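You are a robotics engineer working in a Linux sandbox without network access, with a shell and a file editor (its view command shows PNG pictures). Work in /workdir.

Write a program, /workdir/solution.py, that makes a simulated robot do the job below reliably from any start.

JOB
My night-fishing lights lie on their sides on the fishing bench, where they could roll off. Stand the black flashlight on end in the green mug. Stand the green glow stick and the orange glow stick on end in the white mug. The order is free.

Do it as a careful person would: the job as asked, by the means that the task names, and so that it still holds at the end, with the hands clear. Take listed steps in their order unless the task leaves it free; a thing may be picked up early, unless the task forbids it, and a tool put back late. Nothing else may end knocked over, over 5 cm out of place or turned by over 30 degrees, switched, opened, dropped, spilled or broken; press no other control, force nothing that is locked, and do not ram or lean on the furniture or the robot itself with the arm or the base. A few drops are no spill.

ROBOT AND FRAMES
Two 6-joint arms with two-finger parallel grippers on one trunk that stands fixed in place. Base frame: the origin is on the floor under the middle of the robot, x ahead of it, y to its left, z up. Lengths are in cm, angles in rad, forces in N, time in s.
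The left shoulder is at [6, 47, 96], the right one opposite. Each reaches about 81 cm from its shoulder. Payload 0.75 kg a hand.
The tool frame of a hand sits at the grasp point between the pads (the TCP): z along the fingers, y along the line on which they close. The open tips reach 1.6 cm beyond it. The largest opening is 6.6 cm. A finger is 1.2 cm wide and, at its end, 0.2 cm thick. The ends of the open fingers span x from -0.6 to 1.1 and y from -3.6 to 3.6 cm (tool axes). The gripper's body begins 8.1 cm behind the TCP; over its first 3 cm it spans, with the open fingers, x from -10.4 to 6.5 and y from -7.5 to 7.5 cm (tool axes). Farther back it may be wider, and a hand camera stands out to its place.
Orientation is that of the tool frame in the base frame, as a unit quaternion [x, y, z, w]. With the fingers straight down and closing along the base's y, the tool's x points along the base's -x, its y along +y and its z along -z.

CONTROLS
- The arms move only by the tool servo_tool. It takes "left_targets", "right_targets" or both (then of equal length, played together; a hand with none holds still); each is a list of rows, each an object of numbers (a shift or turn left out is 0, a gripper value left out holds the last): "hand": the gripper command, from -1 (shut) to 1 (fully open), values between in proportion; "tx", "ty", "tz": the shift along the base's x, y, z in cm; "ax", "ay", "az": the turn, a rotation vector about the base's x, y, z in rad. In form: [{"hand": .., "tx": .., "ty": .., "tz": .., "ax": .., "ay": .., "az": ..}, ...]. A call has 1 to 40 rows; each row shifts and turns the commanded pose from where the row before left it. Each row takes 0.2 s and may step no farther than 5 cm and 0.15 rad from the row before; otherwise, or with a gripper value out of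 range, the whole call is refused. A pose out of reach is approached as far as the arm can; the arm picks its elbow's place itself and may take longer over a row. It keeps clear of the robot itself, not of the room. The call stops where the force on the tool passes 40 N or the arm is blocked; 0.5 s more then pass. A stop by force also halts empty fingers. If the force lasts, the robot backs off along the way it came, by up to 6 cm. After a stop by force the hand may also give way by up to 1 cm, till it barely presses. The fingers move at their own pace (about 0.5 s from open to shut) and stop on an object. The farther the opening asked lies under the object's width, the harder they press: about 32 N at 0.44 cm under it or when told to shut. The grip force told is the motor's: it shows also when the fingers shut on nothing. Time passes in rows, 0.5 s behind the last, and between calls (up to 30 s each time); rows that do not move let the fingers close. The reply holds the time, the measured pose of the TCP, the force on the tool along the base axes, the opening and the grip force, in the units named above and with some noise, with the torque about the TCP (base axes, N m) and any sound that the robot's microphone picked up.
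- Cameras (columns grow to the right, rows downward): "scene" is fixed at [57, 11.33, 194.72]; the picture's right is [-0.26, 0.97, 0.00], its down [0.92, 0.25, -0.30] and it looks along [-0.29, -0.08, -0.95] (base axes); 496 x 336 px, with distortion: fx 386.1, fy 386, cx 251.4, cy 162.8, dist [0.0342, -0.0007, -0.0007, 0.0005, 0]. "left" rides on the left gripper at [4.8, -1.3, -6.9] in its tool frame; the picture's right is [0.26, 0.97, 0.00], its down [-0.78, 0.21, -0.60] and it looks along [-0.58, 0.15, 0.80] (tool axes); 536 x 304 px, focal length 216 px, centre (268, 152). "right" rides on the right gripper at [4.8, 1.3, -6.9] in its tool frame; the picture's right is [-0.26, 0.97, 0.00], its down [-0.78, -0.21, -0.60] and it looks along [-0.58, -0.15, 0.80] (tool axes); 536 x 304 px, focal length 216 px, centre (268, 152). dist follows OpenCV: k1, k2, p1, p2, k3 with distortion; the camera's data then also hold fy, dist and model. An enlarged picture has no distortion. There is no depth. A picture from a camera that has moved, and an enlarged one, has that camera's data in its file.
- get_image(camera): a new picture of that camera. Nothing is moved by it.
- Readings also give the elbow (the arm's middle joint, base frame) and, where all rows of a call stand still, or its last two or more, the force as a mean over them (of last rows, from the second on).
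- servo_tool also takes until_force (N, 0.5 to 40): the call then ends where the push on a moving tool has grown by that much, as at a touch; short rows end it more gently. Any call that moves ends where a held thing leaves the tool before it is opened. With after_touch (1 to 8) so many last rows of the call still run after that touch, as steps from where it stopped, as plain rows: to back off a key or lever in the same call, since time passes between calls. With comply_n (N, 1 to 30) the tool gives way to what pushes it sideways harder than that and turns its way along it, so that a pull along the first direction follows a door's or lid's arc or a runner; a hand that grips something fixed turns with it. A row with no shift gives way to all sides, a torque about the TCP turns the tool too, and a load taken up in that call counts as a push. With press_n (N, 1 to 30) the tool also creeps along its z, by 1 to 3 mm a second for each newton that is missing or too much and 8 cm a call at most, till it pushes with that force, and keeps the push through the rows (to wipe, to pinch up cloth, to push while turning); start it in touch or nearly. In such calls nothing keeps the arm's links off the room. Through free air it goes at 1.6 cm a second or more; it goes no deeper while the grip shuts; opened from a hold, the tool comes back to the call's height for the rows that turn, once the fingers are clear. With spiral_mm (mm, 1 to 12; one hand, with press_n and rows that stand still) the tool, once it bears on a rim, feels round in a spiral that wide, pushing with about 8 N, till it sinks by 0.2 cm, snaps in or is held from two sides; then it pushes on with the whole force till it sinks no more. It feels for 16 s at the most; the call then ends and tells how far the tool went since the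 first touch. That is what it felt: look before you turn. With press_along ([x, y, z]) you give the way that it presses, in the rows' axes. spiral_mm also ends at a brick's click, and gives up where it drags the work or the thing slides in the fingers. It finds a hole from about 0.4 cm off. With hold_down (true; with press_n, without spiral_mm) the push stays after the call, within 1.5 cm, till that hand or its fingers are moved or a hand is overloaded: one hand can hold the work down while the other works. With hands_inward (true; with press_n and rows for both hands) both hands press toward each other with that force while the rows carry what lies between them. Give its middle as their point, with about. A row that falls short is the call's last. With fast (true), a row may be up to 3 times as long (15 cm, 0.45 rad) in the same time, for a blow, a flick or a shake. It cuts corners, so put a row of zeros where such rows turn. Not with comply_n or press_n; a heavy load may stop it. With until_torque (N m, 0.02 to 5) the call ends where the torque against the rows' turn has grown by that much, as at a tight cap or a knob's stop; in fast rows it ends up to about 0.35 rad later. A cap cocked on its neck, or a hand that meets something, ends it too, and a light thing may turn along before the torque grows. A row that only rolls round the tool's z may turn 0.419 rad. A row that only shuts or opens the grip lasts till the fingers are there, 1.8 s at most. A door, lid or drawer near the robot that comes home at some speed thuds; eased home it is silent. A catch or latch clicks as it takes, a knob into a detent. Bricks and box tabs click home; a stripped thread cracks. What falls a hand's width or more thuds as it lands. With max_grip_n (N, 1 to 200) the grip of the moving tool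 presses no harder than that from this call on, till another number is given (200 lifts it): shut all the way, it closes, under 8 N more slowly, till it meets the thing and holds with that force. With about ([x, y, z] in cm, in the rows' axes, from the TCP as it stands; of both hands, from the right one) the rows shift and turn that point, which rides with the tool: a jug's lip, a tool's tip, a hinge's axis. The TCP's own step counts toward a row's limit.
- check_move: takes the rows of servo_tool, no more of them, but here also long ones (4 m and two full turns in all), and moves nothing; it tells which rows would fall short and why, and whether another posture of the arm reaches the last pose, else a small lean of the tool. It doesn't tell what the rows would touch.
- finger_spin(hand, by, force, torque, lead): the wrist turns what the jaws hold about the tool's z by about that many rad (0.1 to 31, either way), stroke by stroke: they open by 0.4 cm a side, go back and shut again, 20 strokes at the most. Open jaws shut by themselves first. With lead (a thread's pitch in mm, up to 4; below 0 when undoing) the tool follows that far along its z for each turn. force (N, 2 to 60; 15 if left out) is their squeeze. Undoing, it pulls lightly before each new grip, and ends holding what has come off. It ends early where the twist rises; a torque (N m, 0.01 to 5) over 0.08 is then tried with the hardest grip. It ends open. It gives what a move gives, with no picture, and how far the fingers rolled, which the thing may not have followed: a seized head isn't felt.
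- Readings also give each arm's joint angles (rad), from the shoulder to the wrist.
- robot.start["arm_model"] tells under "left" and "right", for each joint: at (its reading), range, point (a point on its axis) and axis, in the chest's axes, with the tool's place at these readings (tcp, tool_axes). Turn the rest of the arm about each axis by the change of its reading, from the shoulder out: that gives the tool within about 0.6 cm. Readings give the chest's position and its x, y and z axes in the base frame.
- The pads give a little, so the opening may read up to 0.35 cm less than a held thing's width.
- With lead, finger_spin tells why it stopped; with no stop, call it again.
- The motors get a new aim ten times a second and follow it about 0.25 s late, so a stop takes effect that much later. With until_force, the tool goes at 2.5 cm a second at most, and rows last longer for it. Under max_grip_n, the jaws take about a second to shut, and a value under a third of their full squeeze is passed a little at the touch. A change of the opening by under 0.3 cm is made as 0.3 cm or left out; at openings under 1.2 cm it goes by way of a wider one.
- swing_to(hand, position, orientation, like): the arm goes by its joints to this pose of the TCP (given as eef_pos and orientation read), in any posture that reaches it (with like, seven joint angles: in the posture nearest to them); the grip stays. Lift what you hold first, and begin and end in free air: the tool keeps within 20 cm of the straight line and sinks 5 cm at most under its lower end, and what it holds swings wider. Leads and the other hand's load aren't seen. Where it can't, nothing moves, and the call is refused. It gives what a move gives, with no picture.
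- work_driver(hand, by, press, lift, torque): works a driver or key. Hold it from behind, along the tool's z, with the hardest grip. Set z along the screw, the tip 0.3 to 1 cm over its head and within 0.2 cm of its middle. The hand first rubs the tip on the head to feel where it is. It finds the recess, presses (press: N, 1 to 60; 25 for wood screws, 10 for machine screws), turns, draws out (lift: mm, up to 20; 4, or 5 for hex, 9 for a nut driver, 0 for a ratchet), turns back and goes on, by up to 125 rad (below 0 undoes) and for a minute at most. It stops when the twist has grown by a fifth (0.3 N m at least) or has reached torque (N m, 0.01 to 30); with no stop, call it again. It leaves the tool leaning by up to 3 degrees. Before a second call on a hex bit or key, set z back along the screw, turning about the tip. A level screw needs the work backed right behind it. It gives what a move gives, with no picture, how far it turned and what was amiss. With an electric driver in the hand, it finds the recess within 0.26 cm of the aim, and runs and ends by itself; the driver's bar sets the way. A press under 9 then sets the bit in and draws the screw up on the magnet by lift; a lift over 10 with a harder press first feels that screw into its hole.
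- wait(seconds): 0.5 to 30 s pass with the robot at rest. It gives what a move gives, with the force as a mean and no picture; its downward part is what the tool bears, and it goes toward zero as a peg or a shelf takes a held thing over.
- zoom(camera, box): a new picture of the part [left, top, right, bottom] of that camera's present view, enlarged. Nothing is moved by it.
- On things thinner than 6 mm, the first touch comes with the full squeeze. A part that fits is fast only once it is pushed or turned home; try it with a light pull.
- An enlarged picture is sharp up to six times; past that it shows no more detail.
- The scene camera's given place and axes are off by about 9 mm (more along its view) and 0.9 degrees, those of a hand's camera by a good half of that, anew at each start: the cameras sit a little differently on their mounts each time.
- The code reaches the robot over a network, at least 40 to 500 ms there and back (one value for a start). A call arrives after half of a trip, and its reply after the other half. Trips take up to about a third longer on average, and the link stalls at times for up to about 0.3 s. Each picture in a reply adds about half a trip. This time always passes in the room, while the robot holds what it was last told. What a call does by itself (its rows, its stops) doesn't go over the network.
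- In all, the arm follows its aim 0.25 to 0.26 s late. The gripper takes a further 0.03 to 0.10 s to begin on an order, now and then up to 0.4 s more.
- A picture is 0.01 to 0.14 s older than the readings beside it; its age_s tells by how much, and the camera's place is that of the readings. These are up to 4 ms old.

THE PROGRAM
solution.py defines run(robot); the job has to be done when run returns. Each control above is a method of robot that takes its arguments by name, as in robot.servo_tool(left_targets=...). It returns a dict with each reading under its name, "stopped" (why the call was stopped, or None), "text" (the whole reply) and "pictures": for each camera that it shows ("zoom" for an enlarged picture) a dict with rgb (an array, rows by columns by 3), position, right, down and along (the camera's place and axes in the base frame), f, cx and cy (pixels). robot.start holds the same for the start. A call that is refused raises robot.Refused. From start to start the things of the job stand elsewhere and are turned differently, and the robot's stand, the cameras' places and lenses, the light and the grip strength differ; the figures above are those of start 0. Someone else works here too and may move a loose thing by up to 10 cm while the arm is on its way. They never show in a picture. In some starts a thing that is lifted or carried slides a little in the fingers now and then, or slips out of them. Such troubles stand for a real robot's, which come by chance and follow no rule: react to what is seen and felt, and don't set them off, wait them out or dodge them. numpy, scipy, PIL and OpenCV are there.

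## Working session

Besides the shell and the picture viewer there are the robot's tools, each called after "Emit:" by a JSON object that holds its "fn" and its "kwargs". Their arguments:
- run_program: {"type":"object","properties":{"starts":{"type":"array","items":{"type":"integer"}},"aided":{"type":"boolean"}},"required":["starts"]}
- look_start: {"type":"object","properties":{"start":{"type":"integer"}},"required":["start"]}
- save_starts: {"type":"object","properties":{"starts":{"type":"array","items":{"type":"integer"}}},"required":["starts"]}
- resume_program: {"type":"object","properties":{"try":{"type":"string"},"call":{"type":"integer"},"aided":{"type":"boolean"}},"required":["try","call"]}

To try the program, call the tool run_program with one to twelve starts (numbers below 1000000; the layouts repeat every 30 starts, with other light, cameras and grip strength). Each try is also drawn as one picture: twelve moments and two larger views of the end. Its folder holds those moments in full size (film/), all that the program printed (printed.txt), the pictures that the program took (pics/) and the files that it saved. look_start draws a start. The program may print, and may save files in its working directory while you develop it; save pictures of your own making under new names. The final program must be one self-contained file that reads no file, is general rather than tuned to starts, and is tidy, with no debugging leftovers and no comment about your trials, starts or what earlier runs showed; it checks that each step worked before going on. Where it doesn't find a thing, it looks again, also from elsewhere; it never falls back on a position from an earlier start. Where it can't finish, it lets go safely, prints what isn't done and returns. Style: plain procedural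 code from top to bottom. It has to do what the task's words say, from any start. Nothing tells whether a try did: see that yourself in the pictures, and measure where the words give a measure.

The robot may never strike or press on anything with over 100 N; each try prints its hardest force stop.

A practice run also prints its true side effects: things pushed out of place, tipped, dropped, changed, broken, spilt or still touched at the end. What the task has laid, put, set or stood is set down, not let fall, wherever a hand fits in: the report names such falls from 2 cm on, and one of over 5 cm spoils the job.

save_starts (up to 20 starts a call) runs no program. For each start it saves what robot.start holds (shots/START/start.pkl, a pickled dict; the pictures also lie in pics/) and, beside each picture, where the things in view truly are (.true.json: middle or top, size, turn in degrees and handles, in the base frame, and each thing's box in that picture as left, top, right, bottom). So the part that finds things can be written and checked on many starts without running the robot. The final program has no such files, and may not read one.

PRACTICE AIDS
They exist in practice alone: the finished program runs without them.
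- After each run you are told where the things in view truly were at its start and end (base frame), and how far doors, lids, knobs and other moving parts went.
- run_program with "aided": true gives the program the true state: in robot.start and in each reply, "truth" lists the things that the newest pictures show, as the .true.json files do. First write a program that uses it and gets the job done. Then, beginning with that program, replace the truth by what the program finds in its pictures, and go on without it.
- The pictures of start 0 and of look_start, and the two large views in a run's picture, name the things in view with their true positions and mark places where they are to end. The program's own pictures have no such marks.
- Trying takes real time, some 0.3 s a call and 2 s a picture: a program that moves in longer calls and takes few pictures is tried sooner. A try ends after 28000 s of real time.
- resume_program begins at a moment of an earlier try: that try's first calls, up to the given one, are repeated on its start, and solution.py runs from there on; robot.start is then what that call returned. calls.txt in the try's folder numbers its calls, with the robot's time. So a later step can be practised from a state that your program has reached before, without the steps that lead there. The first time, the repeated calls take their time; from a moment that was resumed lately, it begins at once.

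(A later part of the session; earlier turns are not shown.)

```bash
cd /workdir; cat src/c_plan.py src/d_motion.py
```

```text
# ---------------------------------------------------------------- arm model and planning

def spin(axis, angles):
    return turn(np.multiply.outer(angles, np.eye(3)[axis]))


def shoulder(hand):
    return np.array([6.0, -47.0 * SIDE[hand], 96.0])


def arm_pose(hand, joints):
    """Tool position, tool rotation and forearm direction for joint angles (one set or many)."""
    q = np.moveaxis(joints, -1, 0)
    base = spin(2, SIDE[hand] * q[0])
    forearm = base @ spin(1, q[1] + q[2])
    tool = forearm @ spin(2, SIDE[hand] * q[3]) @ spin(1, q[4]) @ spin(2, SIDE[hand] * q[5])
    elbow = shoulder(hand) + UPPER_ARM * (base @ spin(1, q[1] + UPPER_ARM_BEND))[..., 2]
    return elbow + FOREARM * forearm[..., 2] + HAND_LENGTH * tool[..., 2], tool, forearm[..., 2]


def joints_for(hand, poses):
    """Joint angles for tool poses; a pose out of reach gives the stretched arm."""
    position, tool = (np.array([pose[k] for pose in poses]) for k in (0, 1))
    x, y, z = (position - HAND_LENGTH * tool[..., 2] - shoulder(hand)).T
    cosine = (x * x + y * y + z * z - UPPER_ARM ** 2 - FOREARM ** 2) / (2 * UPPER_ARM * FOREARM)
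    elbow = np.arccos(np.clip(cosine, -1, 1))
    pitch = np.arctan2(np.hypot(x, y), z) - np.arctan2(FOREARM * np.sin(elbow), UPPER_ARM + FOREARM * np.cos(elbow))
    yaw = np.arctan2(y, x)
    wrist = (spin(2, yaw) @ spin(1, pitch + elbow)).transpose(0, 2, 1) @ tool
    return np.column_stack([
        SIDE[hand] * yaw, pitch - UPPER_ARM_BEND, elbow + UPPER_ARM_BEND,
        SIDE[hand] * np.arctan2(wrist[:, 1, 2], wrist[:, 0, 2]), np.arccos(np.clip(wrist[:, 2, 2], -1, 1)),
        SIDE[hand] * np.arctan2(wrist[:, 2, 1], -wrist[:, 2, 0])])


def park_pose(hand):
    return np.array([30.0, -47.0 * SIDE[hand], 116.0]), np.diag([-1.0, 1.0, -1.0])


def park_posture(hand):
    return joints_for(hand, [park_pose(hand)])[0]


def headroom(joints):
    """The least distance to a joint's limit over a run of postures; negative if the run breaks."""
    if len(joints) > 1 and abs(np.diff(joints, axis=0)).max() > 1.2:
        return -1.0
    return min((joints - JOINT_LOW).min(), (JOINT_HIGH - joints).min())


def hand_balls(hand, opening):
    """Balls (x, y, z, radius) in the tool frame that cover the hand; the first four are the fingertips."""
    finger = [(0.25, 0.3, 1.1, 0.55), (0.15, 0.6, -0.2, 0.85)]
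    finger += [(x * side, y, z, r) for x, y, z, r in ((0.6, 1.0, -1.9, 1.1), (1.1, 1.4, -4.2, 1.5), (0.9, 1.5, -6.7, 1.6))
               for side in (-1, 1)]
    balls = [(x, side * (opening / 2 + y), z, r) for x, y, z, r in finger for side in (-1, 1)]
    balls += [(x, y, -9.5, 1.8) for x in (-1.9, 1.5) for y in np.linspace(-6.1, 6.1, 7)]
    balls += [(5.6, 1.5 * SIDE[hand], -8.4, 1.3), (-5, 0, -11.5, 2.2), (-9, -0.6, -12, 3), (-9, 0.6, -12, 3)]
    return np.array(balls + [(0, 0, z, 3.4) for z in (-13, -16.5, -20)])


def light_balls(name, pose):
    light = LIGHTS[name]
    centres = place(pose, np.outer(np.linspace(-1, 1, 9), UP) * (light["length"] - light["radius"]) / 2)
    return np.column_stack([centres, np.full(9, light["radius"])])


def box_gap(*excess):
    """Signed distance to a box, given how far a point lies beyond each pair of its sides."""
    excess = np.stack(np.broadcast_arrays(*excess))
    return np.linalg.norm(np.maximum(excess, 0), axis=0) + np.minimum(excess.max(0), 0)


def gap_to_things(world, points, skip=()):
    """Distance from points to the nearest thing on the bench."""
    height = points[..., 2]
    gap = gap_to_clutter(world["clutter"], points)
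    for name, pose in world["things"].items():
        if name in skip:
            continue
        x, y, z = np.moveaxis(place(inverse(pose), points), -1, 0)
        if name in MUGS:
            gap = np.minimum(gap, box_gap(np.hypot(x, y) - MUG_RADIUS, height - MUG_RIM))
            gap = np.minimum(gap, box_gap(abs(x - 5.5) - 2.2, abs(y) - 0.8, height - MUG_RIM + 0.5))
        else:
            gap = np.minimum(gap, box_gap(np.hypot(x, y) - LIGHTS[name]["radius"], abs(z) - LIGHTS[name]["length"] / 2))
    return gap


def gap_to_clutter(clutter, points):
    """Distance from points to the other things, which are known only by the wood that they hide."""
    def on_map(kind, height, of):
        ground = clutter["eye"] + (of - clutter["eye"]) * (clutter["eye"][2] - CLUTTER_PLANE) / (clutter["eye"][2] - height)
        cells = (ground - clutter["origin"])[..., :2] / CLUTTER_CELL
        return map_coordinates(clutter[kind], np.moveaxis(cells, -1, 0), order=1, mode="nearest")

    height = points[..., 2]
    beside = np.minimum(on_map("tall", CLUTTER_PLANE, points), on_map("tall", BENCH + 10, points))
    behind = 0.8 * on_map("tall", np.minimum(height, BENCH + 40)[..., None], points)
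    tall = box_gap(np.maximum(beside, behind), height - BENCH - 27)
    return np.minimum(tall, box_gap(on_map("low", CLUTTER_PLANE, points), height - BENCH - 3))


def clearance(world, hand, joints, opening, held=None, skip=()):
    """For each posture, the least gap from the arm, and the (name, pose in the tool) it holds, to the room."""
    position, tool, forearm = arm_pose(hand, joints)
    balls = hand_balls(hand, opening)
    near_bench = np.arange(len(balls)) < 4
    if held:
        balls = np.vstack([balls, light_balls(*held)])
        near_bench = np.r_[near_bench, np.ones(9, bool)]
    centres = position[:, None] + balls[:, :3] @ tool.transpose(0, 2, 1)
    arm = (position - HAND_LENGTH * tool[..., 2])[:, None] - np.array([[5], [11], [17], [23]]) * forearm[:, None]
    centres, radii = np.concatenate([centres, arm], 1), np.r_[balls[:, 3], [3.3] * 4]
    over_bench = np.where(np.r_[near_bench, [False] * 4], np.inf, centres[..., 2] - BENCH)
    return (np.minimum(gap_to_things(world, centres, skip), over_bench) - radii).min(1)


def plan_swing(world, hand, first, last, opening, held=None):
    """A run of postures from one to another, arched as far as it must be to keep clear; or None.

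    What is held is kept on a straight line where that can be done, and so over the bench.
    """
    skip, middle = (held[:1], held[1][0]) if held else ((), np.zeros(3))
    part = np.linspace(0, 1, int(abs(last - first).max() / 0.08) + 8)[:, None]
    ends = clearance(world, hand, np.array([first, last]), opening, held, skip)
    wanted = np.minimum(2.5, np.minimum(ends[0] + 8 * part[:, 0], ends[1] + 8 * (1 - part[:, 0])) - 0.5)
    for straight, arch, pace in itertools.product((True, False) if held else (False,), (0, 3, 6, 10, 15), (1, 2, 0.5)):
        share = np.hstack([np.tile(part, 3), np.tile(1 - (1 - part ** max(pace, 1)) ** max(1 / pace, 1), 3)])
        position, tool, _ = arm_pose(hand, first + (last - first) * share)
        line = position + tool @ middle
        line = line[0] + part * (line[-1] - line[0]) if straight else line
        position = line - tool @ middle + arch * abs(np.sin(np.pi * part)) ** 0.7 * UP
        joints = joints_for(hand, list(zip(position, tool)))
        if (headroom(joints) > min(0.0, headroom(joints[:1]), headroom(joints[-1:])) - 0.05
                and abs(np.diff(joints, axis=0)).max() < 0.3 and position[:, 2].min() > position[[0, -1], 2].min() - 2.5
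                and (clearance(world, hand, joints, opening, held, skip) >= wanted).all()):
            return joints
    return None


def rating(room, gap):
    """How comfortable a move is, from its joint headroom and its gap to the things around."""
    return 8 * min(room, 0.25) + 1.5 * min(gap, 2.0) if room > 0.06 and gap > 0.8 else -np.inf


def plan_grips(world, name, pose, insets, slants):
    """The possible ways to take a lying light, the best first."""
    opening, plans = LIGHTS[name]["opening"], []
    for hand, end, inset, slant, roll in itertools.product(SIDE, (0, np.pi), insets, slants, ROLLS):
        light = (pose[0], turn(end * UP) @ pose[1])
        grip = grip_pose(name, slant, inset, roll)
        tool = chain(light, grip)
        way_in = joints_for(hand, [backed(tool, back) for back in (STATIONS[0], 10.5, 7, 4.5, 2, 0)])
        if headroom(way_in) <= 0.06:
            continue
        gap = (clearance(world, hand, way_in, opening, skip=[name]) - [1.5, 0.8, 0.4, 0, 0, 0]).min()
        cost = 0.15 * list(slants).index(slant) + 0.3 * insets.index(inset) + 6 * roll ** 2
        for draw_back in (0.0, 0.5, 1.0) if gap > 0.8 else ():
            lift = [raised(backed(tool, part * draw_back / tool[1][2, 2] * -1), part * (1 - draw_back))
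                    for part in np.linspace(0, LIFT, 6)]
            way_out = joints_for(hand, lift)
            gap_out = clearance(world, hand, way_out, opening, (name, inverse(grip)), [name]).min()
            score = rating(min(headroom(way_in), headroom(way_out)), min(gap, gap_out + 0.5))
            if score > -np.inf:
                plans.append(dict(name=name, hand=hand, light=light, grip=grip, hold=(slant, inset), roll=roll, start=way_in[0],
                                  lift=lift[-1][0] - tool[0], lifted=way_out[-1], gap=gap, score=score - cost - 0.8 * draw_back))
    return sorted(plans, key=lambda plan: -plan["score"])


def stand_spot(world, name):
    """Where a light's foot goes, from the mug's middle, and the way down along it.

    The sticks share their mug, so each goes to one side of it and leans a little outward.
    """
    mug = LIGHTS[name]["mug"]
    if name == "flashlight":
        return np.zeros(3), -UP
    sides = ring(1.0, 24)
    others = [light_balls(other, world["things"][other])[:, :3] - world["things"][mug][0]
              for other in world["standing"] if LIGHTS[other]["mug"] == mug]
    side = sides[0]
    if others:
        apart = np.linalg.norm(1.7 * sides[:, None, :2] - np.vstack(others)[:, :2], axis=2)
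        side = sides[np.argmax(apart.min(1) + 0.2 * apart.mean(1))]
    return 1.5 * side, -unit(UP + 0.06 * side)


def plan_stands(world, hand, held, posture):
    """The postures from which a held light can be lowered into its mug, the best first."""
    name, in_hand = held
    mug, width, plans = LIGHTS[name]["mug"], 2 * LIGHTS[name]["radius"] + 1, []
    offset, down = stand_spot(world, name)
    foot = world["things"][mug][0] + offset - UP * (MUG_RIM - MUG_FLOOR)
    for heading, hover in itertools.product(np.arange(-2.6, 2.61, 0.13), (12.0, 17.0)):
        tool = chain(upright(foot, down, name, heading), inverse(in_hand))
        way_in = joints_for(hand, [raised(tool, height) for height in (hover, 8, 4, 0)] + [backed(tool, 5)])
        if headroom(way_in) > 0.06:
            gap = clearance(world, hand, way_in, width, skip=[name, mug]).min() + 0.3
            score = rating(headroom(way_in) - 0.08, gap) - 0.05 * hover - 0.25 * abs(way_in[0] - posture).max()
            if score > -np.inf and clearance(world, hand, way_in[:1], width, held, [name])[0] > 1.8:
                plans.append(dict(start=way_in[0], score=score))
    return sorted(plans, key=lambda plan: -plan["score"])


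def plan_direct(world, name):
    """The best way to take a lying light from where it is straight to its mug, or None."""
    light = LIGHTS[name]
    for grip in plan_grips(world, name, world["things"][name], light["insets"], light["slants"])[:8]:
        hand, held = grip["hand"], (name, inverse(grip["grip"]))
        if plan_swing(world, hand, park_posture(hand), grip["start"], light["opening"]) is not None:
            for stand in plan_stands(world, hand, held, grip["lifted"])[:4]:
                if plan_swing(world, hand, grip["lifted"], stand["start"], 2 * light["radius"], held) is not None:
                    return dict(grip, direct=True)
    return None


def plan_lays(world, hand, held):
    """Tool poses, one after another, that lay a held light where it can well be taken by its end."""
    name, in_hand = held
    light, edge = LIGHTS[name], world["clutter"]["edge"]
    spots = [lying([x, y, BENCH + light["rest"]], heading) for x in np.arange(edge + 5, 58, 3)
             for y in np.arange(-42, 42, 3) for heading in np.arange(-2.4, 2.41, 0.4)]
    axes = np.array([light_balls(name, spot)[:, :3] for spot in spots])
    free = np.minimum(gap_to_things(world, axes, [name]) - light["radius"], axes[..., 0] - edge).min(1)
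    for index in np.argsort(-free)[:np.sum(free > 2.5)]:
        tool, next_tool = (chain(spots[index], grip) for grip in
                           (inverse(in_hand), grip_pose(name, light["slants"][0], light["insets"][0])))
        ways = [joints_for(hand, [backed(pose, STATIONS[0]), backed(pose, 6), pose, raised(pose, 6), raised(pose, LIFT)])
                for pose in (tool, next_tool)]
        if all(headroom(way) > 0.15 and clearance(world, hand, way, light["opening"], skip=[name]).min() > 1.3
               for way in ways):
            yield tool


def plan_relay(world, name):
    """A way to take a light that can't go straight to its mug, so as to lay it somewhere better; or None."""
    light = LIGHTS[name]
    insets = tuple(light["length"] * share for share in (0.5, 0.35, 0.2))
    for grip in plan_grips(world, name, world["things"][name], insets, np.radians([90, 75, 105, 60]))[:5]:
        if (plan_swing(world, grip["hand"], park_posture(grip["hand"]), grip["start"], light["opening"]) is not None
                and next(plan_lays(world, grip["hand"], (name, inverse(grip["grip"]))), None) is not None):
            return dict(grip, direct=False)
    return None


def plan_next(world):
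    """The plan for the light that is easiest to take now, or None."""
    names = [name for name in LIGHTS if name in world["things"] and name not in world["standing"]]
    for planner in (plan_direct, plan_relay):
        plans = [plan for plan in (planner(world, name) for name in names) if plan]
        if plans:
            return max(plans, key=lambda plan: plan["score"])
    return None

# ---------------------------------------------------------------- moving the arms

def read_pose(reply, hand):
    return np.array(reply[f"{hand}_eef_pos"], float), Rotation.from_quat(reply[f"{hand}_orientation"]).as_matrix()


def make_arm(robot, hand):
    """An arm's state: its readings, its camera's mount and what is known of its errors.

    twist turns the tool frame as read into the true one; lead is how far each joint's command is ahead
    within its play; held is the name of the light in the fingers and its pose in the tool frame.
    """
    pose = read_pose(robot.start, hand)
    mount = chain(inverse(pose), camera_pose(robot.start["pictures"][hand]))
    return dict(hand=hand, read=pose, width=robot.start[f"{hand}_width"], given_mount=mount, mount=mount,
                mount_fit=0.5, twist=np.eye(3), play=JOINT_PLAY, lead=np.zeros(6), held=None)


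def tool_pose(arm):
    return arm["read"][0], arm["read"][1] @ arm["twist"]


def posture(arm):
    return joints_for(arm["hand"], [tool_pose(arm)])[0]


def steps_between(first, last, step):
    """Equal shifts and turns that lead from one pose to another."""
    shift, swing = last[0] - first[0], turn_vector(last[1] @ first[1].T)
    count = int(max(np.linalg.norm(shift) / step, np.linalg.norm(swing) / 0.13)) + 1
    return [(shift / count, swing / count)] * count


def send(robot, arm, rows, **options):
    """Play rows on an arm; tells whether they ran to their end."""
    for first in range(0, len(rows), 40):
        reply = robot.servo_tool(**{f"{arm['hand']}_targets": rows[first:first + 40]}, **options)
        arm.update(read=read_pose(reply, arm["hand"]), width=reply[f"{arm['hand']}_width"])
        if reply["stopped"]:
            return False
    return True


def follow(robot, arm, poses, step=2.5, **options):
    """Lead the tool along straight lines through poses, taking up each joint's play where it turns back."""
    path = [arm["read"]]
    for position, rotation in poses:
        for shift, swing in steps_between(path[-1], (position, rotation @ arm["twist"].T), step):
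            path.append((path[-1][0] + shift, turn(swing) @ path[-1][1]))
    joints, leads = joints_for(arm["hand"], path), [arm["lead"]]
    for change in np.diff(joints, axis=0):
        leads.append(np.clip(leads[-1] + 8 * change, -arm["play"], arm["play"]))
    aims = list(zip(*arm_pose(arm["hand"], joints + leads - leads[0])[:2]))
    rows = [dict(zip(("tx", "ty", "tz", "ax", "ay", "az"), np.concatenate(row).tolist()))
            for first, last in zip(aims, aims[1:]) for row in steps_between(first, last, step + 0.5)]
    if not send(robot, arm, rows, **options):
        arm["lead"] = np.zeros(6)
        return False
    arm["lead"] = leads[-1]
    if abs(joints[-1] - joints[0]).max() < 0.15:
        taken_up = leads[-1] - leads[0] + joints[-1] - joints_for(arm["hand"], [arm["read"]])[0]
        reversed_ = abs(leads[-1] - leads[0]) > 1.6 * arm["play"]
        play = np.clip(0.4 * arm["play"] + 0.3 * abs(taken_up), 0.4 * JOINT_PLAY, 2 * JOINT_PLAY)
        arm["play"] = np.where(reversed_, play, arm["play"])
        arm["lead"] = np.clip(np.where(abs(leads[-1]) > 0.9 * abs(arm["play"]), 2 * leads[-1], leads[0] + taken_up),
                              -arm["play"], arm["play"])
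    return True


def go_to(robot, arm, pose, tolerance=0.25, step=1.0, **options):
    """Go straight to a pose and correct what is left over; tells whether the tool got there."""
    for _ in range(3):
        if not follow(robot, arm, [pose], step, **options):
            return False
        if np.linalg.norm(pose[0] - arm["read"][0]) < tolerance:
            break
    return np.linalg.norm(pose[0] - arm["read"][0]) < tolerance + 0.8


def swing(robot, world, arm, goal):
    """Take the arm through free air to a posture."""
    joints = plan_swing(world, arm["hand"], posture(arm), goal, arm["width"], arm["held"])
    return joints is not None and follow(robot, arm, list(zip(*arm_pose(arm["hand"], joints[1:])[:2])))


def set_fingers(robot, arm, opening):
    send(robot, arm, [{"hand": float(np.clip(2 * opening / FULL_OPENING - 1, -1, 1))}])


def park(robot, world, arm):
    """Take an empty hand to its place out of the scene camera's view, by way of a rise if need be."""
    goal = park_posture(arm["hand"])
    if not swing(robot, world, arm, goal):
        follow(robot, arm, [raised(backed(tool_pose(arm), 3), 8)])
        if not swing(robot, world, arm, goal):
            joints = np.linspace(posture(arm), goal, 30)
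            follow(robot, arm, list(zip(*arm_pose(arm["hand"], joints[1:])[:2])), 1.5, until_force=25)
    arm["twist"] = np.eye(3)
```

```bash
cd /workdir; cat src/e_survey.py src/f_job.py
```

```text
# ---------------------------------------------------------------- finding the things

def scene_view(robot, world, box=None):
    if box is None:
        view = make_view(robot.get_image(camera="scene")["pictures"]["scene"])
    else:
        view = make_view(robot.zoom(camera="scene", box=box)["pictures"]["zoom"])
    view["pose"] = view["pose"][0] + world["scene_shift"], view["pose"][1]
    return view


def enlarge(robot, world, view, point):
    size = np.array(view["hidden"].shape[::-1])
    middle = np.clip(project(view, point), size / 8, size * 7 / 8)
    return scene_view(robot, world, np.r_[middle - size / 8, middle + size / 8].round().astype(int).tolist())


def hand_view(robot, arm):
    """A picture from a hand's camera, with the fingers masked."""
    view = make_view(robot.get_image(camera=arm["hand"])["pictures"][arm["hand"]])
    arm["read"] = chain(view["pose"], inverse(arm["given_mount"]))
    if arm["mount_fit"] < 0.85 and arm["width"] > FULL_OPENING - 0.1:
        calibrate_mount(view, arm)
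    view["pose"] = chain(tool_pose(arm), arm["mount"])
    for side in (-1, 1):
        hide(view, place(tool_pose(arm), finger_corners(side, arm["width"], -4.5)), margin=4)
    return view


def calibrate_mount(view, arm):
    """Find how the camera truly sits on the hand from where the open fingers show."""
    def outlines(at):
        parts = [silhouette(view, at, finger_corners(side, arm["width"], -2.5), "flashlight", 120) for side in (-1, 1)]
        return [(points[points[:, 2] > -2.2], outward[points[:, 2] > -2.2], cue) for points, outward, cue in parts]

    tool, _, quality = fit_pose(view, outlines, arm["read"], 0.6, 0.01, 28)
    if quality > arm["mount_fit"]:
        arm.update(mount=chain(inverse(tool), view["pose"]), mount_fit=quality)


def around(point, reach):
    return point[0] - reach, point[0] + reach, point[1] - reach, point[1] + reach


def inspect_mug(robot, world, view, mug):
    """Enlarge a mug; gives its pose, with x toward its handle, and how green it is."""
    close = enlarge(robot, world, view, mug[0] - 3 * UP)
    centre = fit_mug(close, mug, [1, 1, 0.03], 0.01, 6)[0][0]
    green, _, points = overhead(close, "green", MUG_RIM - 2, around(centre, 8), 0.2)
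    hide(close, centre + np.vstack([ring(MUG_RADIUS), ring(MUG_RADIUS) - UP * (MUG_RIM - BENCH)]))
    headings = np.arange(72) * np.pi / 36
    pixels = project(close, centre - 1.5 * UP + np.arange(4.5, 7.4, 0.2)[:, None, None] * level(headings))
    seen = sample(close["hidden"], pixels, 1.0) == 0
    cover = (sample(close["cues"]["cool"], pixels) * seen).sum(0) / (seen.sum(0) + 1)
    score = sum(weight * np.roll(cover, by) for by, weight in ((-5, -1), (-1, 0.5), (0, 1), (1, 0.5), (5, -1)))
    greenness = green[np.linalg.norm((points - centre)[..., :2], axis=2) < 8].mean()
    return (centre, turn(headings[np.argmax(score)] * UP)), greenness


def find_mugs(robot, world, view):
    """Find both mugs in the scene camera's view and tell them apart; tells whether both were there."""
    fits = [fit_mug(view, pose, [1, 1, 0.03], 0.01, 3) for pose in spot_mugs(view, BENCH_AREA, 4)]
    fits = sorted(fits, key=lambda fit: -fit[2])[:2]
    if len(fits) < 2:
        return False
    mugs = sorted((inspect_mug(robot, world, view, fit[0]) for fit in fits), key=lambda mug: -mug[1])
    for name, (pose, _) in zip(MUGS, mugs):
        if name in world["things"]:
            carry_along(world, name, pose[0])
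        world["things"][name] = pose
    return True


def carry_along(world, mug, centre):
    """Note a mug's new place, and that of the lights in it."""
    shift = centre - world["things"][mug][0]
    for name in [mug] + [name for name in world["standing"] if LIGHTS[name]["mug"] == mug]:
        world["things"][name] = world["things"][name][0] + shift, world["things"][name][1]


def name_light(view, pose, cue):
    """Which light a fitted one is, by its colour."""
    if cue == "flashlight":
        return cue
    pixels = project(view, place(pose, np.linspace(-0.8, 0.8, 12)[:, None, None] * light_corners("green stick")))
    return max(("green stick", "orange stick"), key=lambda name: sample(view["cues"][name], pixels).sum())


def find_lying(robot, world, view):
    """Find the lights that lie on the bench, confirming each in an enlarged picture."""
    edge, found = bench_edge(view), {}
    for names in (["flashlight"], ["green stick", "orange stick"]):
        kind, cue = names[0], LIGHTS[names[0]]["cue"]
        for guess in spot_lights(view, kind, edge, len(names) + 1):
            guess, _, quality = fit_light(view, kind, cue, nearby(guess, 1.5, 0.12), [1, 1, 0.03], [0.1, 0.02], 3)
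            in_mug = any(np.linalg.norm((guess[0] - world["things"][mug][0])[:2]) < MUG_RADIUS for mug in MUGS)
            if quality > 0.35 and not in_mug and not set(names) <= set(found):
                close = enlarge(robot, world, view, guess[0])
                guesses = nearby(laid_level(guess), 1.0, 0.1)
                pose, _, quality = fit_light(close, kind, cue, guesses, [0.6, 0.6, 0.03], [0.1, 0.02], 8)
                if quality > 0.45:
                    found.setdefault(name_light(close, pose, cue), laid_level(pose))
    return found


def laid_level(pose, about=0.0):
    """A fitted light turned level about a point of its axis."""
    heading = np.arctan2(pose[1][1, 2], pose[1][0, 2])
    return lying(place(pose, about * UP) - about * level(heading), heading)


def survey(robot, world):
    """Map the bench from the scene camera; tells whether the mugs were found."""
    view = scene_view(robot, world)
    if not find_mugs(robot, world, view):
        return False
    found = find_lying(robot, world, view)
    world["standing"] = [name for name in world["standing"] if name not in found]
    world["things"] = {name: world["things"][name] for name in [*MUGS, *world["standing"]]} | found
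    world["clutter"] = map_clutter(view, world["things"])
    return True


def locate_mug(arm, view, world, name, reach):
    """Find a mug in a hand's view, within reach of where it was; gives its pose or None.

    As the mug stands upright, its seeming tilt is the hand's error, and is taken out.
    """
    centre = world["things"][name][0]
    other = world["things"][MUGS[1 - MUGS.index(name)]][0]
    fits = [fit_mug(view, (centre, np.eye(3)), [1, 1, 0.6], 0.05, 16)]
    if reach and fits[0][2] < 0.7:
        fits += [fit_mug(view, pose, [1, 1, 0.6], 0.05, 10) for pose in spot_mugs(view, around(centre, reach), 3)]
    fits = [fit for fit in fits if fit[1] > 0.12 and fit[1] + fit[2] > 0.75 and np.linalg.norm(fit[0][0] - other) > 6]
    if not fits:
        return None
    mug = max(fits, key=lambda fit: fit[1] + fit[2])[0]
    fix, (position, rotation) = turn(np.cross(mug[1][:, 2], UP)), tool_pose(arm)
    arm["twist"] = arm["read"][1].T @ fix @ rotation
    view["pose"] = chain(tool_pose(arm), arm["mount"])
    return position + fix @ (mug[0] - position)


def look_down_on(robot, world, arm, point):
    """Take a hand's picture from above a point, or give None where the hand can't get."""
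    above = np.array([min(point[0] - 5, 46), point[1], MUG_RIM + 12]), park_pose(arm["hand"])[1]
    goal = joints_for(arm["hand"], [above])
    return hand_view(robot, arm) if headroom(goal) > 0 and swing(robot, world, arm, goal[0]) else None


def nearer_arm(arms, point):
    return arms["left" if point[1] > 0 else "right"]


def calibrate_scene(robot, world, arms):
    """Look at a mug with a hand, and shift the scene camera and its map so that both agree."""
    for name in MUGS:
        arm = nearer_arm(arms, world["things"][name][0])
        view = look_down_on(robot, world, arm, world["things"][name][0])
        centre = None if view is None else locate_mug(arm, view, world, name, 12)
        park(robot, world, arm)
        if centre is not None and np.linalg.norm(centre - world["things"][name][0]) < 6:
            shift = (centre - world["things"][name][0]) * [1, 1, 0]
            world["scene_shift"] = world["scene_shift"] + shift
            world["things"] = {thing: (pose[0] + shift, pose[1]) for thing, pose in world["things"].items()}
            clutter = world["clutter"]
            clutter.update(eye=clutter["eye"] + shift, origin=clutter["origin"] + shift, edge=clutter["edge"] + shift[0])
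            return True
    return False


def note_if_standing(arm, view, world, name):
    """Look for a light in its mug in a hand's view, and note how it stands there."""
    light = LIGHTS[name]
    centre = locate_mug(arm, view, world, light["mug"], 6)
    if centre is not None:
        carry_along(world, light["mug"], centre)
    centre = world["things"][light["mug"]][0]
    spots = np.vstack([np.zeros((1, 3)), ring(0.5, 6), ring(1, 12)]) * (MUG_BORE - light["radius"])
    depth = UP * (MUG_RIM - MUG_FLOOR)
    guesses = [upright(centre - depth + foot, unit(foot - top - depth), name) for foot in spots for top in spots]
    pose, _, quality = fit_light(view, name, name, guesses, [0.7, 0.7, 0.3], 0.1, 12)
    inside = np.linalg.norm((pose[0] - centre)[:2]) < MUG_BORE and pose[1][2, 2] < -0.8
    if inside and quality > 0.4 and light_colour(view, name, name, pose, -0.4) > 0.5:
        world["things"][name] = pose
        world["standing"].append(name)
    return name in world["standing"]


def search_by_hand(robot, world, arms, name):
    """Look with the hands for a light that the scene camera doesn't show: in its mug, then along the bench."""
    mug, edge = LIGHTS[name]["mug"], world["clutter"]["edge"]
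    points = [world["things"][mug][0]] + [np.array([edge + 8, y, BENCH]) for y in (-35, -15, 12, 30)]
    for index, point in enumerate(points):
        arm = nearer_arm(arms, point)
        view = look_down_on(robot, world, arm, point)
        if view is not None and index == 0:
            note_if_standing(arm, view, world, name)
        for guess in spot_lights(view, name, edge, 3) if view is not None else ():
            pose, share, quality = fit_light(view, name, name, nearby(guess, 1.5, 0.12), [1, 1, 0.5], [0.1, 0.05], 8)
            if share > 0.5 and quality > 0.6:
                pose = laid_level(pose)
                world["things"].setdefault(name, (pose[0] * [1, 1, 0] + UP * guess[0][2], pose[1]))
        park(robot, world, arm)
        if name in world["things"]:
            world["clutter"] = map_clutter(scene_view(robot, world), world["things"])
            return

# ---------------------------------------------------------------- the job

def is_holding(arm):
    """Tell from the fingers' width whether the light is still between them."""
    if arm["held"] and abs(arm["width"] - (1.85 * LIGHTS[arm["held"][0]]["radius"] - 0.1)) > 0.55:
        print(f"The {arm['held'][0]} is not in the fingers.")
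        arm["held"] = None
    return arm["held"] is not None


def see_lying(robot, arm, plan, light, reach):
    """Find the light ahead of the fingers, within reach of where it was; gives its pose or None."""
    name, view = plan["name"], hand_view(robot, arm)
    pose, share, quality = fit_light(view, name, name, nearby(light, reach, 0.1), [1, 1, 0.2 + 0.2 * reach], [0.1, 0.04], 14)
    pose = laid_level(pose, plan["hold"][1] - LIGHTS[name]["length"] / 2)
    moved = np.linalg.norm(chain(pose, plan["grip"])[0] - chain(light, plan["grip"])[0])
    return pose if share > 0.3 and quality > 0.45 and moved < reach + 0.8 else None


def take(robot, world, arm, plan):
    """Grip a lying light and lift it; tells whether it is in the hand."""
    name, light = plan["name"], plan["light"]
    set_fingers(robot, arm, LIGHTS[name]["opening"])
    if not swing(robot, world, arm, plan["start"]):
        return False
    for back, reach in zip(STATIONS[1:] + (0.9,), (2.5, 1.5, 1.0)):
        light = see_lying(robot, arm, plan, light, reach)
        if light is None:
            print(f"The {name} is not where it was.")
            return False
        tool = chain(light, plan["grip"])
        if not go_to(robot, arm, backed(tool, back), 0.15 + 0.06 * back):
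            print(f"The hand was held up on its way to the {name}.")
            return False
    follow(robot, arm, [raised(tool, -LIGHTS[name]["sink"])], 0.5)
    set_fingers(robot, arm, 0)
    arm["held"] = name, inverse(plan["grip"])
    if is_holding(arm):
        del world["things"][name]
        follow(robot, arm, [raised(tool, 1.5), (tool[0] + plan["lift"], tool[1])], 1.5)
    return is_holding(arm)


def see_held(robot, arm, gripped):
    """Find how the light sits in the fingers now; gives the view, with the light masked."""
    name, view = arm["held"][0], hand_view(robot, arm)
    from_tool, pivot = dict(view, pose=arm["mount"]), place(inverse(gripped), TIP) * UP
    slides = [chain(gripped, chain((pivot, turn([0, angle, 0])), (np.array([across, 0, along]) - pivot, np.eye(3))))
              for angle in np.linspace(-0.6, 0.6, 13) for along in (-1, 0, 1, 2) for across in (-0.5, 0, 0.5)]
    still, slid = (fit_light(from_tool, name, name, guesses, [0.3, 0.12, 0.3], [0.025, 0.04], 14)
                   for guesses in ([gripped], slides))
    pose, _, quality = slid if slid[1] > still[1] + 0.1 else still
    if quality > 0.4:
        across = unit(np.cross(pose[1][:, 2], gripped[1][:, 0]))
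        arm["held"] = name, (pose[0], np.column_stack([np.cross(across, pose[1][:, 2]), across, pose[1][:, 2]]))
    hide(view, place(chain(tool_pose(arm), arm["held"][1]), light_corners(name, 0.1)))
    return view


def foot_of(tool, held):
    return place(chain(tool, held[1]), UP * LIGHTS[held[0]]["length"] / 2)


def release_pose(world, arm):
    """The tool pose, nearest to its present heading, that stands the held light in its mug.

    It is raised as far as is needed for the opening fingers to stay off the rim.
    """
    name, in_hand = arm["held"]
    offset, down = stand_spot(world, name)
    centre = world["things"][LIGHTS[name]["mug"]][0]
    facing = chain(tool_pose(arm), in_hand)[1][:, 0]
    light = upright(centre + offset - UP * (MUG_RIM - MUG_FLOOR), down, name, np.arctan2(facing[1], facing[0]))
    tool = chain(light, inverse(in_hand))
    fingers = np.vstack([finger_corners(side, arm["width"] + RELEASE, back)
                         for side in (-1, 1) for back in np.arange(-4, 1.6, 0.2)])
    fingers = place(tool, fingers) - centre
    over_rim = fingers[np.hypot(fingers[:, 0], fingers[:, 1]) > MUG_BORE - 0.3]
    return raised(tool, max(0.0, 0.1 - over_rim[:, 2].min()))


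def go_above_mug(robot, world, arm):
    """Bring the held light upright over its mug, first lifting it clear if it is in there."""
    short = MUG_RIM + 2.5 - foot_of(tool_pose(arm), arm["held"])[2]
    if short > 0.5:
        follow(robot, arm, [raised(tool_pose(arm), short)], 1.0)
    plans = plan_stands(world, arm["hand"], arm["held"], posture(arm)) if is_holding(arm) else []
    return any(is_holding(arm) and swing(robot, world, arm, plan["start"]) for plan in plans[:4])


def seek_mug(robot, world, arm, gripped):
    """Look from several sides for a mug that has been moved; gives its place or None."""
    position, rotation = tool_pose(arm)
    ahead, aside = unit(rotation[:, 2] * [1, 1, 0]), rotation[:, 1]
    bowed = turn(0.6 * np.cross(UP, ahead)) @ rotation
    for shift in (5 * aside, -5 * aside, -8 * ahead, 7 * ahead):
        goal = joints_for(arm["hand"], [(position * [1, 1, 0] + shift + UP * (MUG_RIM + 17), bowed)])
        if headroom(goal) > 0 and swing(robot, world, arm, goal[0]) and is_holding(arm):
            centre = locate_mug(arm, see_held(robot, arm, gripped), world, LIGHTS[arm["held"][0]]["mug"], 14)
            if centre is not None:
                return centre
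    return None


def stand(robot, world, arm):
    """Carry the held light to its mug and stand it in there; tells whether it was seen standing."""
    (name, gripped), heights = arm["held"], []
    mug = LIGHTS[name]["mug"]
    for _ in range(12):
        if not heights and not go_above_mug(robot, world, arm):
            return False
        heights = heights or list(HEIGHTS)
        centre = locate_mug(arm, see_held(robot, arm, gripped), world, mug, 0)
        if centre is None:
            print(f"The {mug} is not where it was.")
            follow(robot, arm, [raised(tool_pose(arm), max(0.0, MUG_RIM + 3 - foot_of(tool_pose(arm), arm["held"])[2]))])
            centre, heights = seek_mug(robot, world, arm, gripped), []
            if centre is None:
                return False
        carry_along(world, mug, centre)
        tool = release_pose(world, arm)
        off = foot_of(tool_pose(arm), arm["held"]) - foot_of(tool, arm["held"])
        astray = np.linalg.norm(off[:2])
        if not heights or astray > 3.5 or np.linalg.norm(turn_vector(tool[1] @ tool_pose(arm)[1].T)) > 0.3:
            heights = []
            continue
        height = off[2] if astray > 0.9 and heights[0] < HEIGHTS[0] else heights.pop(0)
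        arrived = go_to(robot, arm, raised(tool, height))
        if not is_holding(arm):
            return False
        if not arrived:
            print(f"The {name} was held up on its way into the {mug}.")
            heights = []
        elif not heights:
            follow(robot, arm, [raised(tool, -0.1)], 0.4)
            let_go(robot, arm)
            return note_if_standing(arm, hand_view(robot, arm), world, name)
    return False


def let_go(robot, arm):
    """Open the fingers a little and draw them back from what they held."""
    set_fingers(robot, arm, arm["width"] + RELEASE)
    arm["held"] = None
    follow(robot, arm, [backed(tool_pose(arm), 5)], 0.8)
    set_fingers(robot, arm, FULL_OPENING)


def lay_down(robot, world, arm):
    """Lay the held light on the bench, where it is easy to take up again."""
    for tool in plan_lays(world, arm["hand"], arm["held"]):
        if swing(robot, world, arm, joints_for(arm["hand"], [raised(tool, LIFT)])[0]):
            go_to(robot, arm, raised(tool, 1.2))
            follow(robot, arm, [raised(tool, -0.1)], 0.4)
            let_go(robot, arm)
        if not is_holding(arm):
            return


def withdraw(robot, world, arm):
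    """Bring an empty hand back from wherever it stopped."""
    position, rotation = tool_pose(arm)
    if position[2] < MUG_RIM:
        set_fingers(robot, arm, max(arm["width"], STICK["opening"]))
        follow(robot, arm, [backed((position, rotation), min(12, (position[2] - MUG_RIM - 2) / rotation[2, 2]))], 1.5)
    park(robot, world, arm)


def run(robot):
    arms = {hand: make_arm(robot, hand) for hand in SIDE}
    world = dict(things={}, standing=[], scene_shift=np.zeros(3))
    for hand, arm in arms.items():
        calibrate_mount(make_view(robot.start["pictures"][hand]), arm)
        follow(robot, arm, [park_pose(hand)], 4)
    calibrated, searched = False, []
    for _ in range(ROUNDS):
        if not survey(robot, world):
            continue
        calibrated = calibrated or calibrate_scene(robot, world, arms)
        for name in LIGHTS:
            if name not in world["things"] and searched.count(name) < 3:
                searched.append(name)
                search_by_hand(robot, world, arms, name)
        plan = plan_next(world)
        if plan is None:
            break
        arm = arms[plan["hand"]]
        if take(robot, world, arm, plan) and plan["direct"]:
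            stand(robot, world, arm)
        if is_holding(arm):
            lay_down(robot, world, arm)
        withdraw(robot, world, arm)
    for name, light in LIGHTS.items():
        if name in world["standing"]:
            print(f"The {name} stands in the {light['mug']}.")
        else:
            print(f"Not done: the {name} does not stand in the {light['mug']}.")
```

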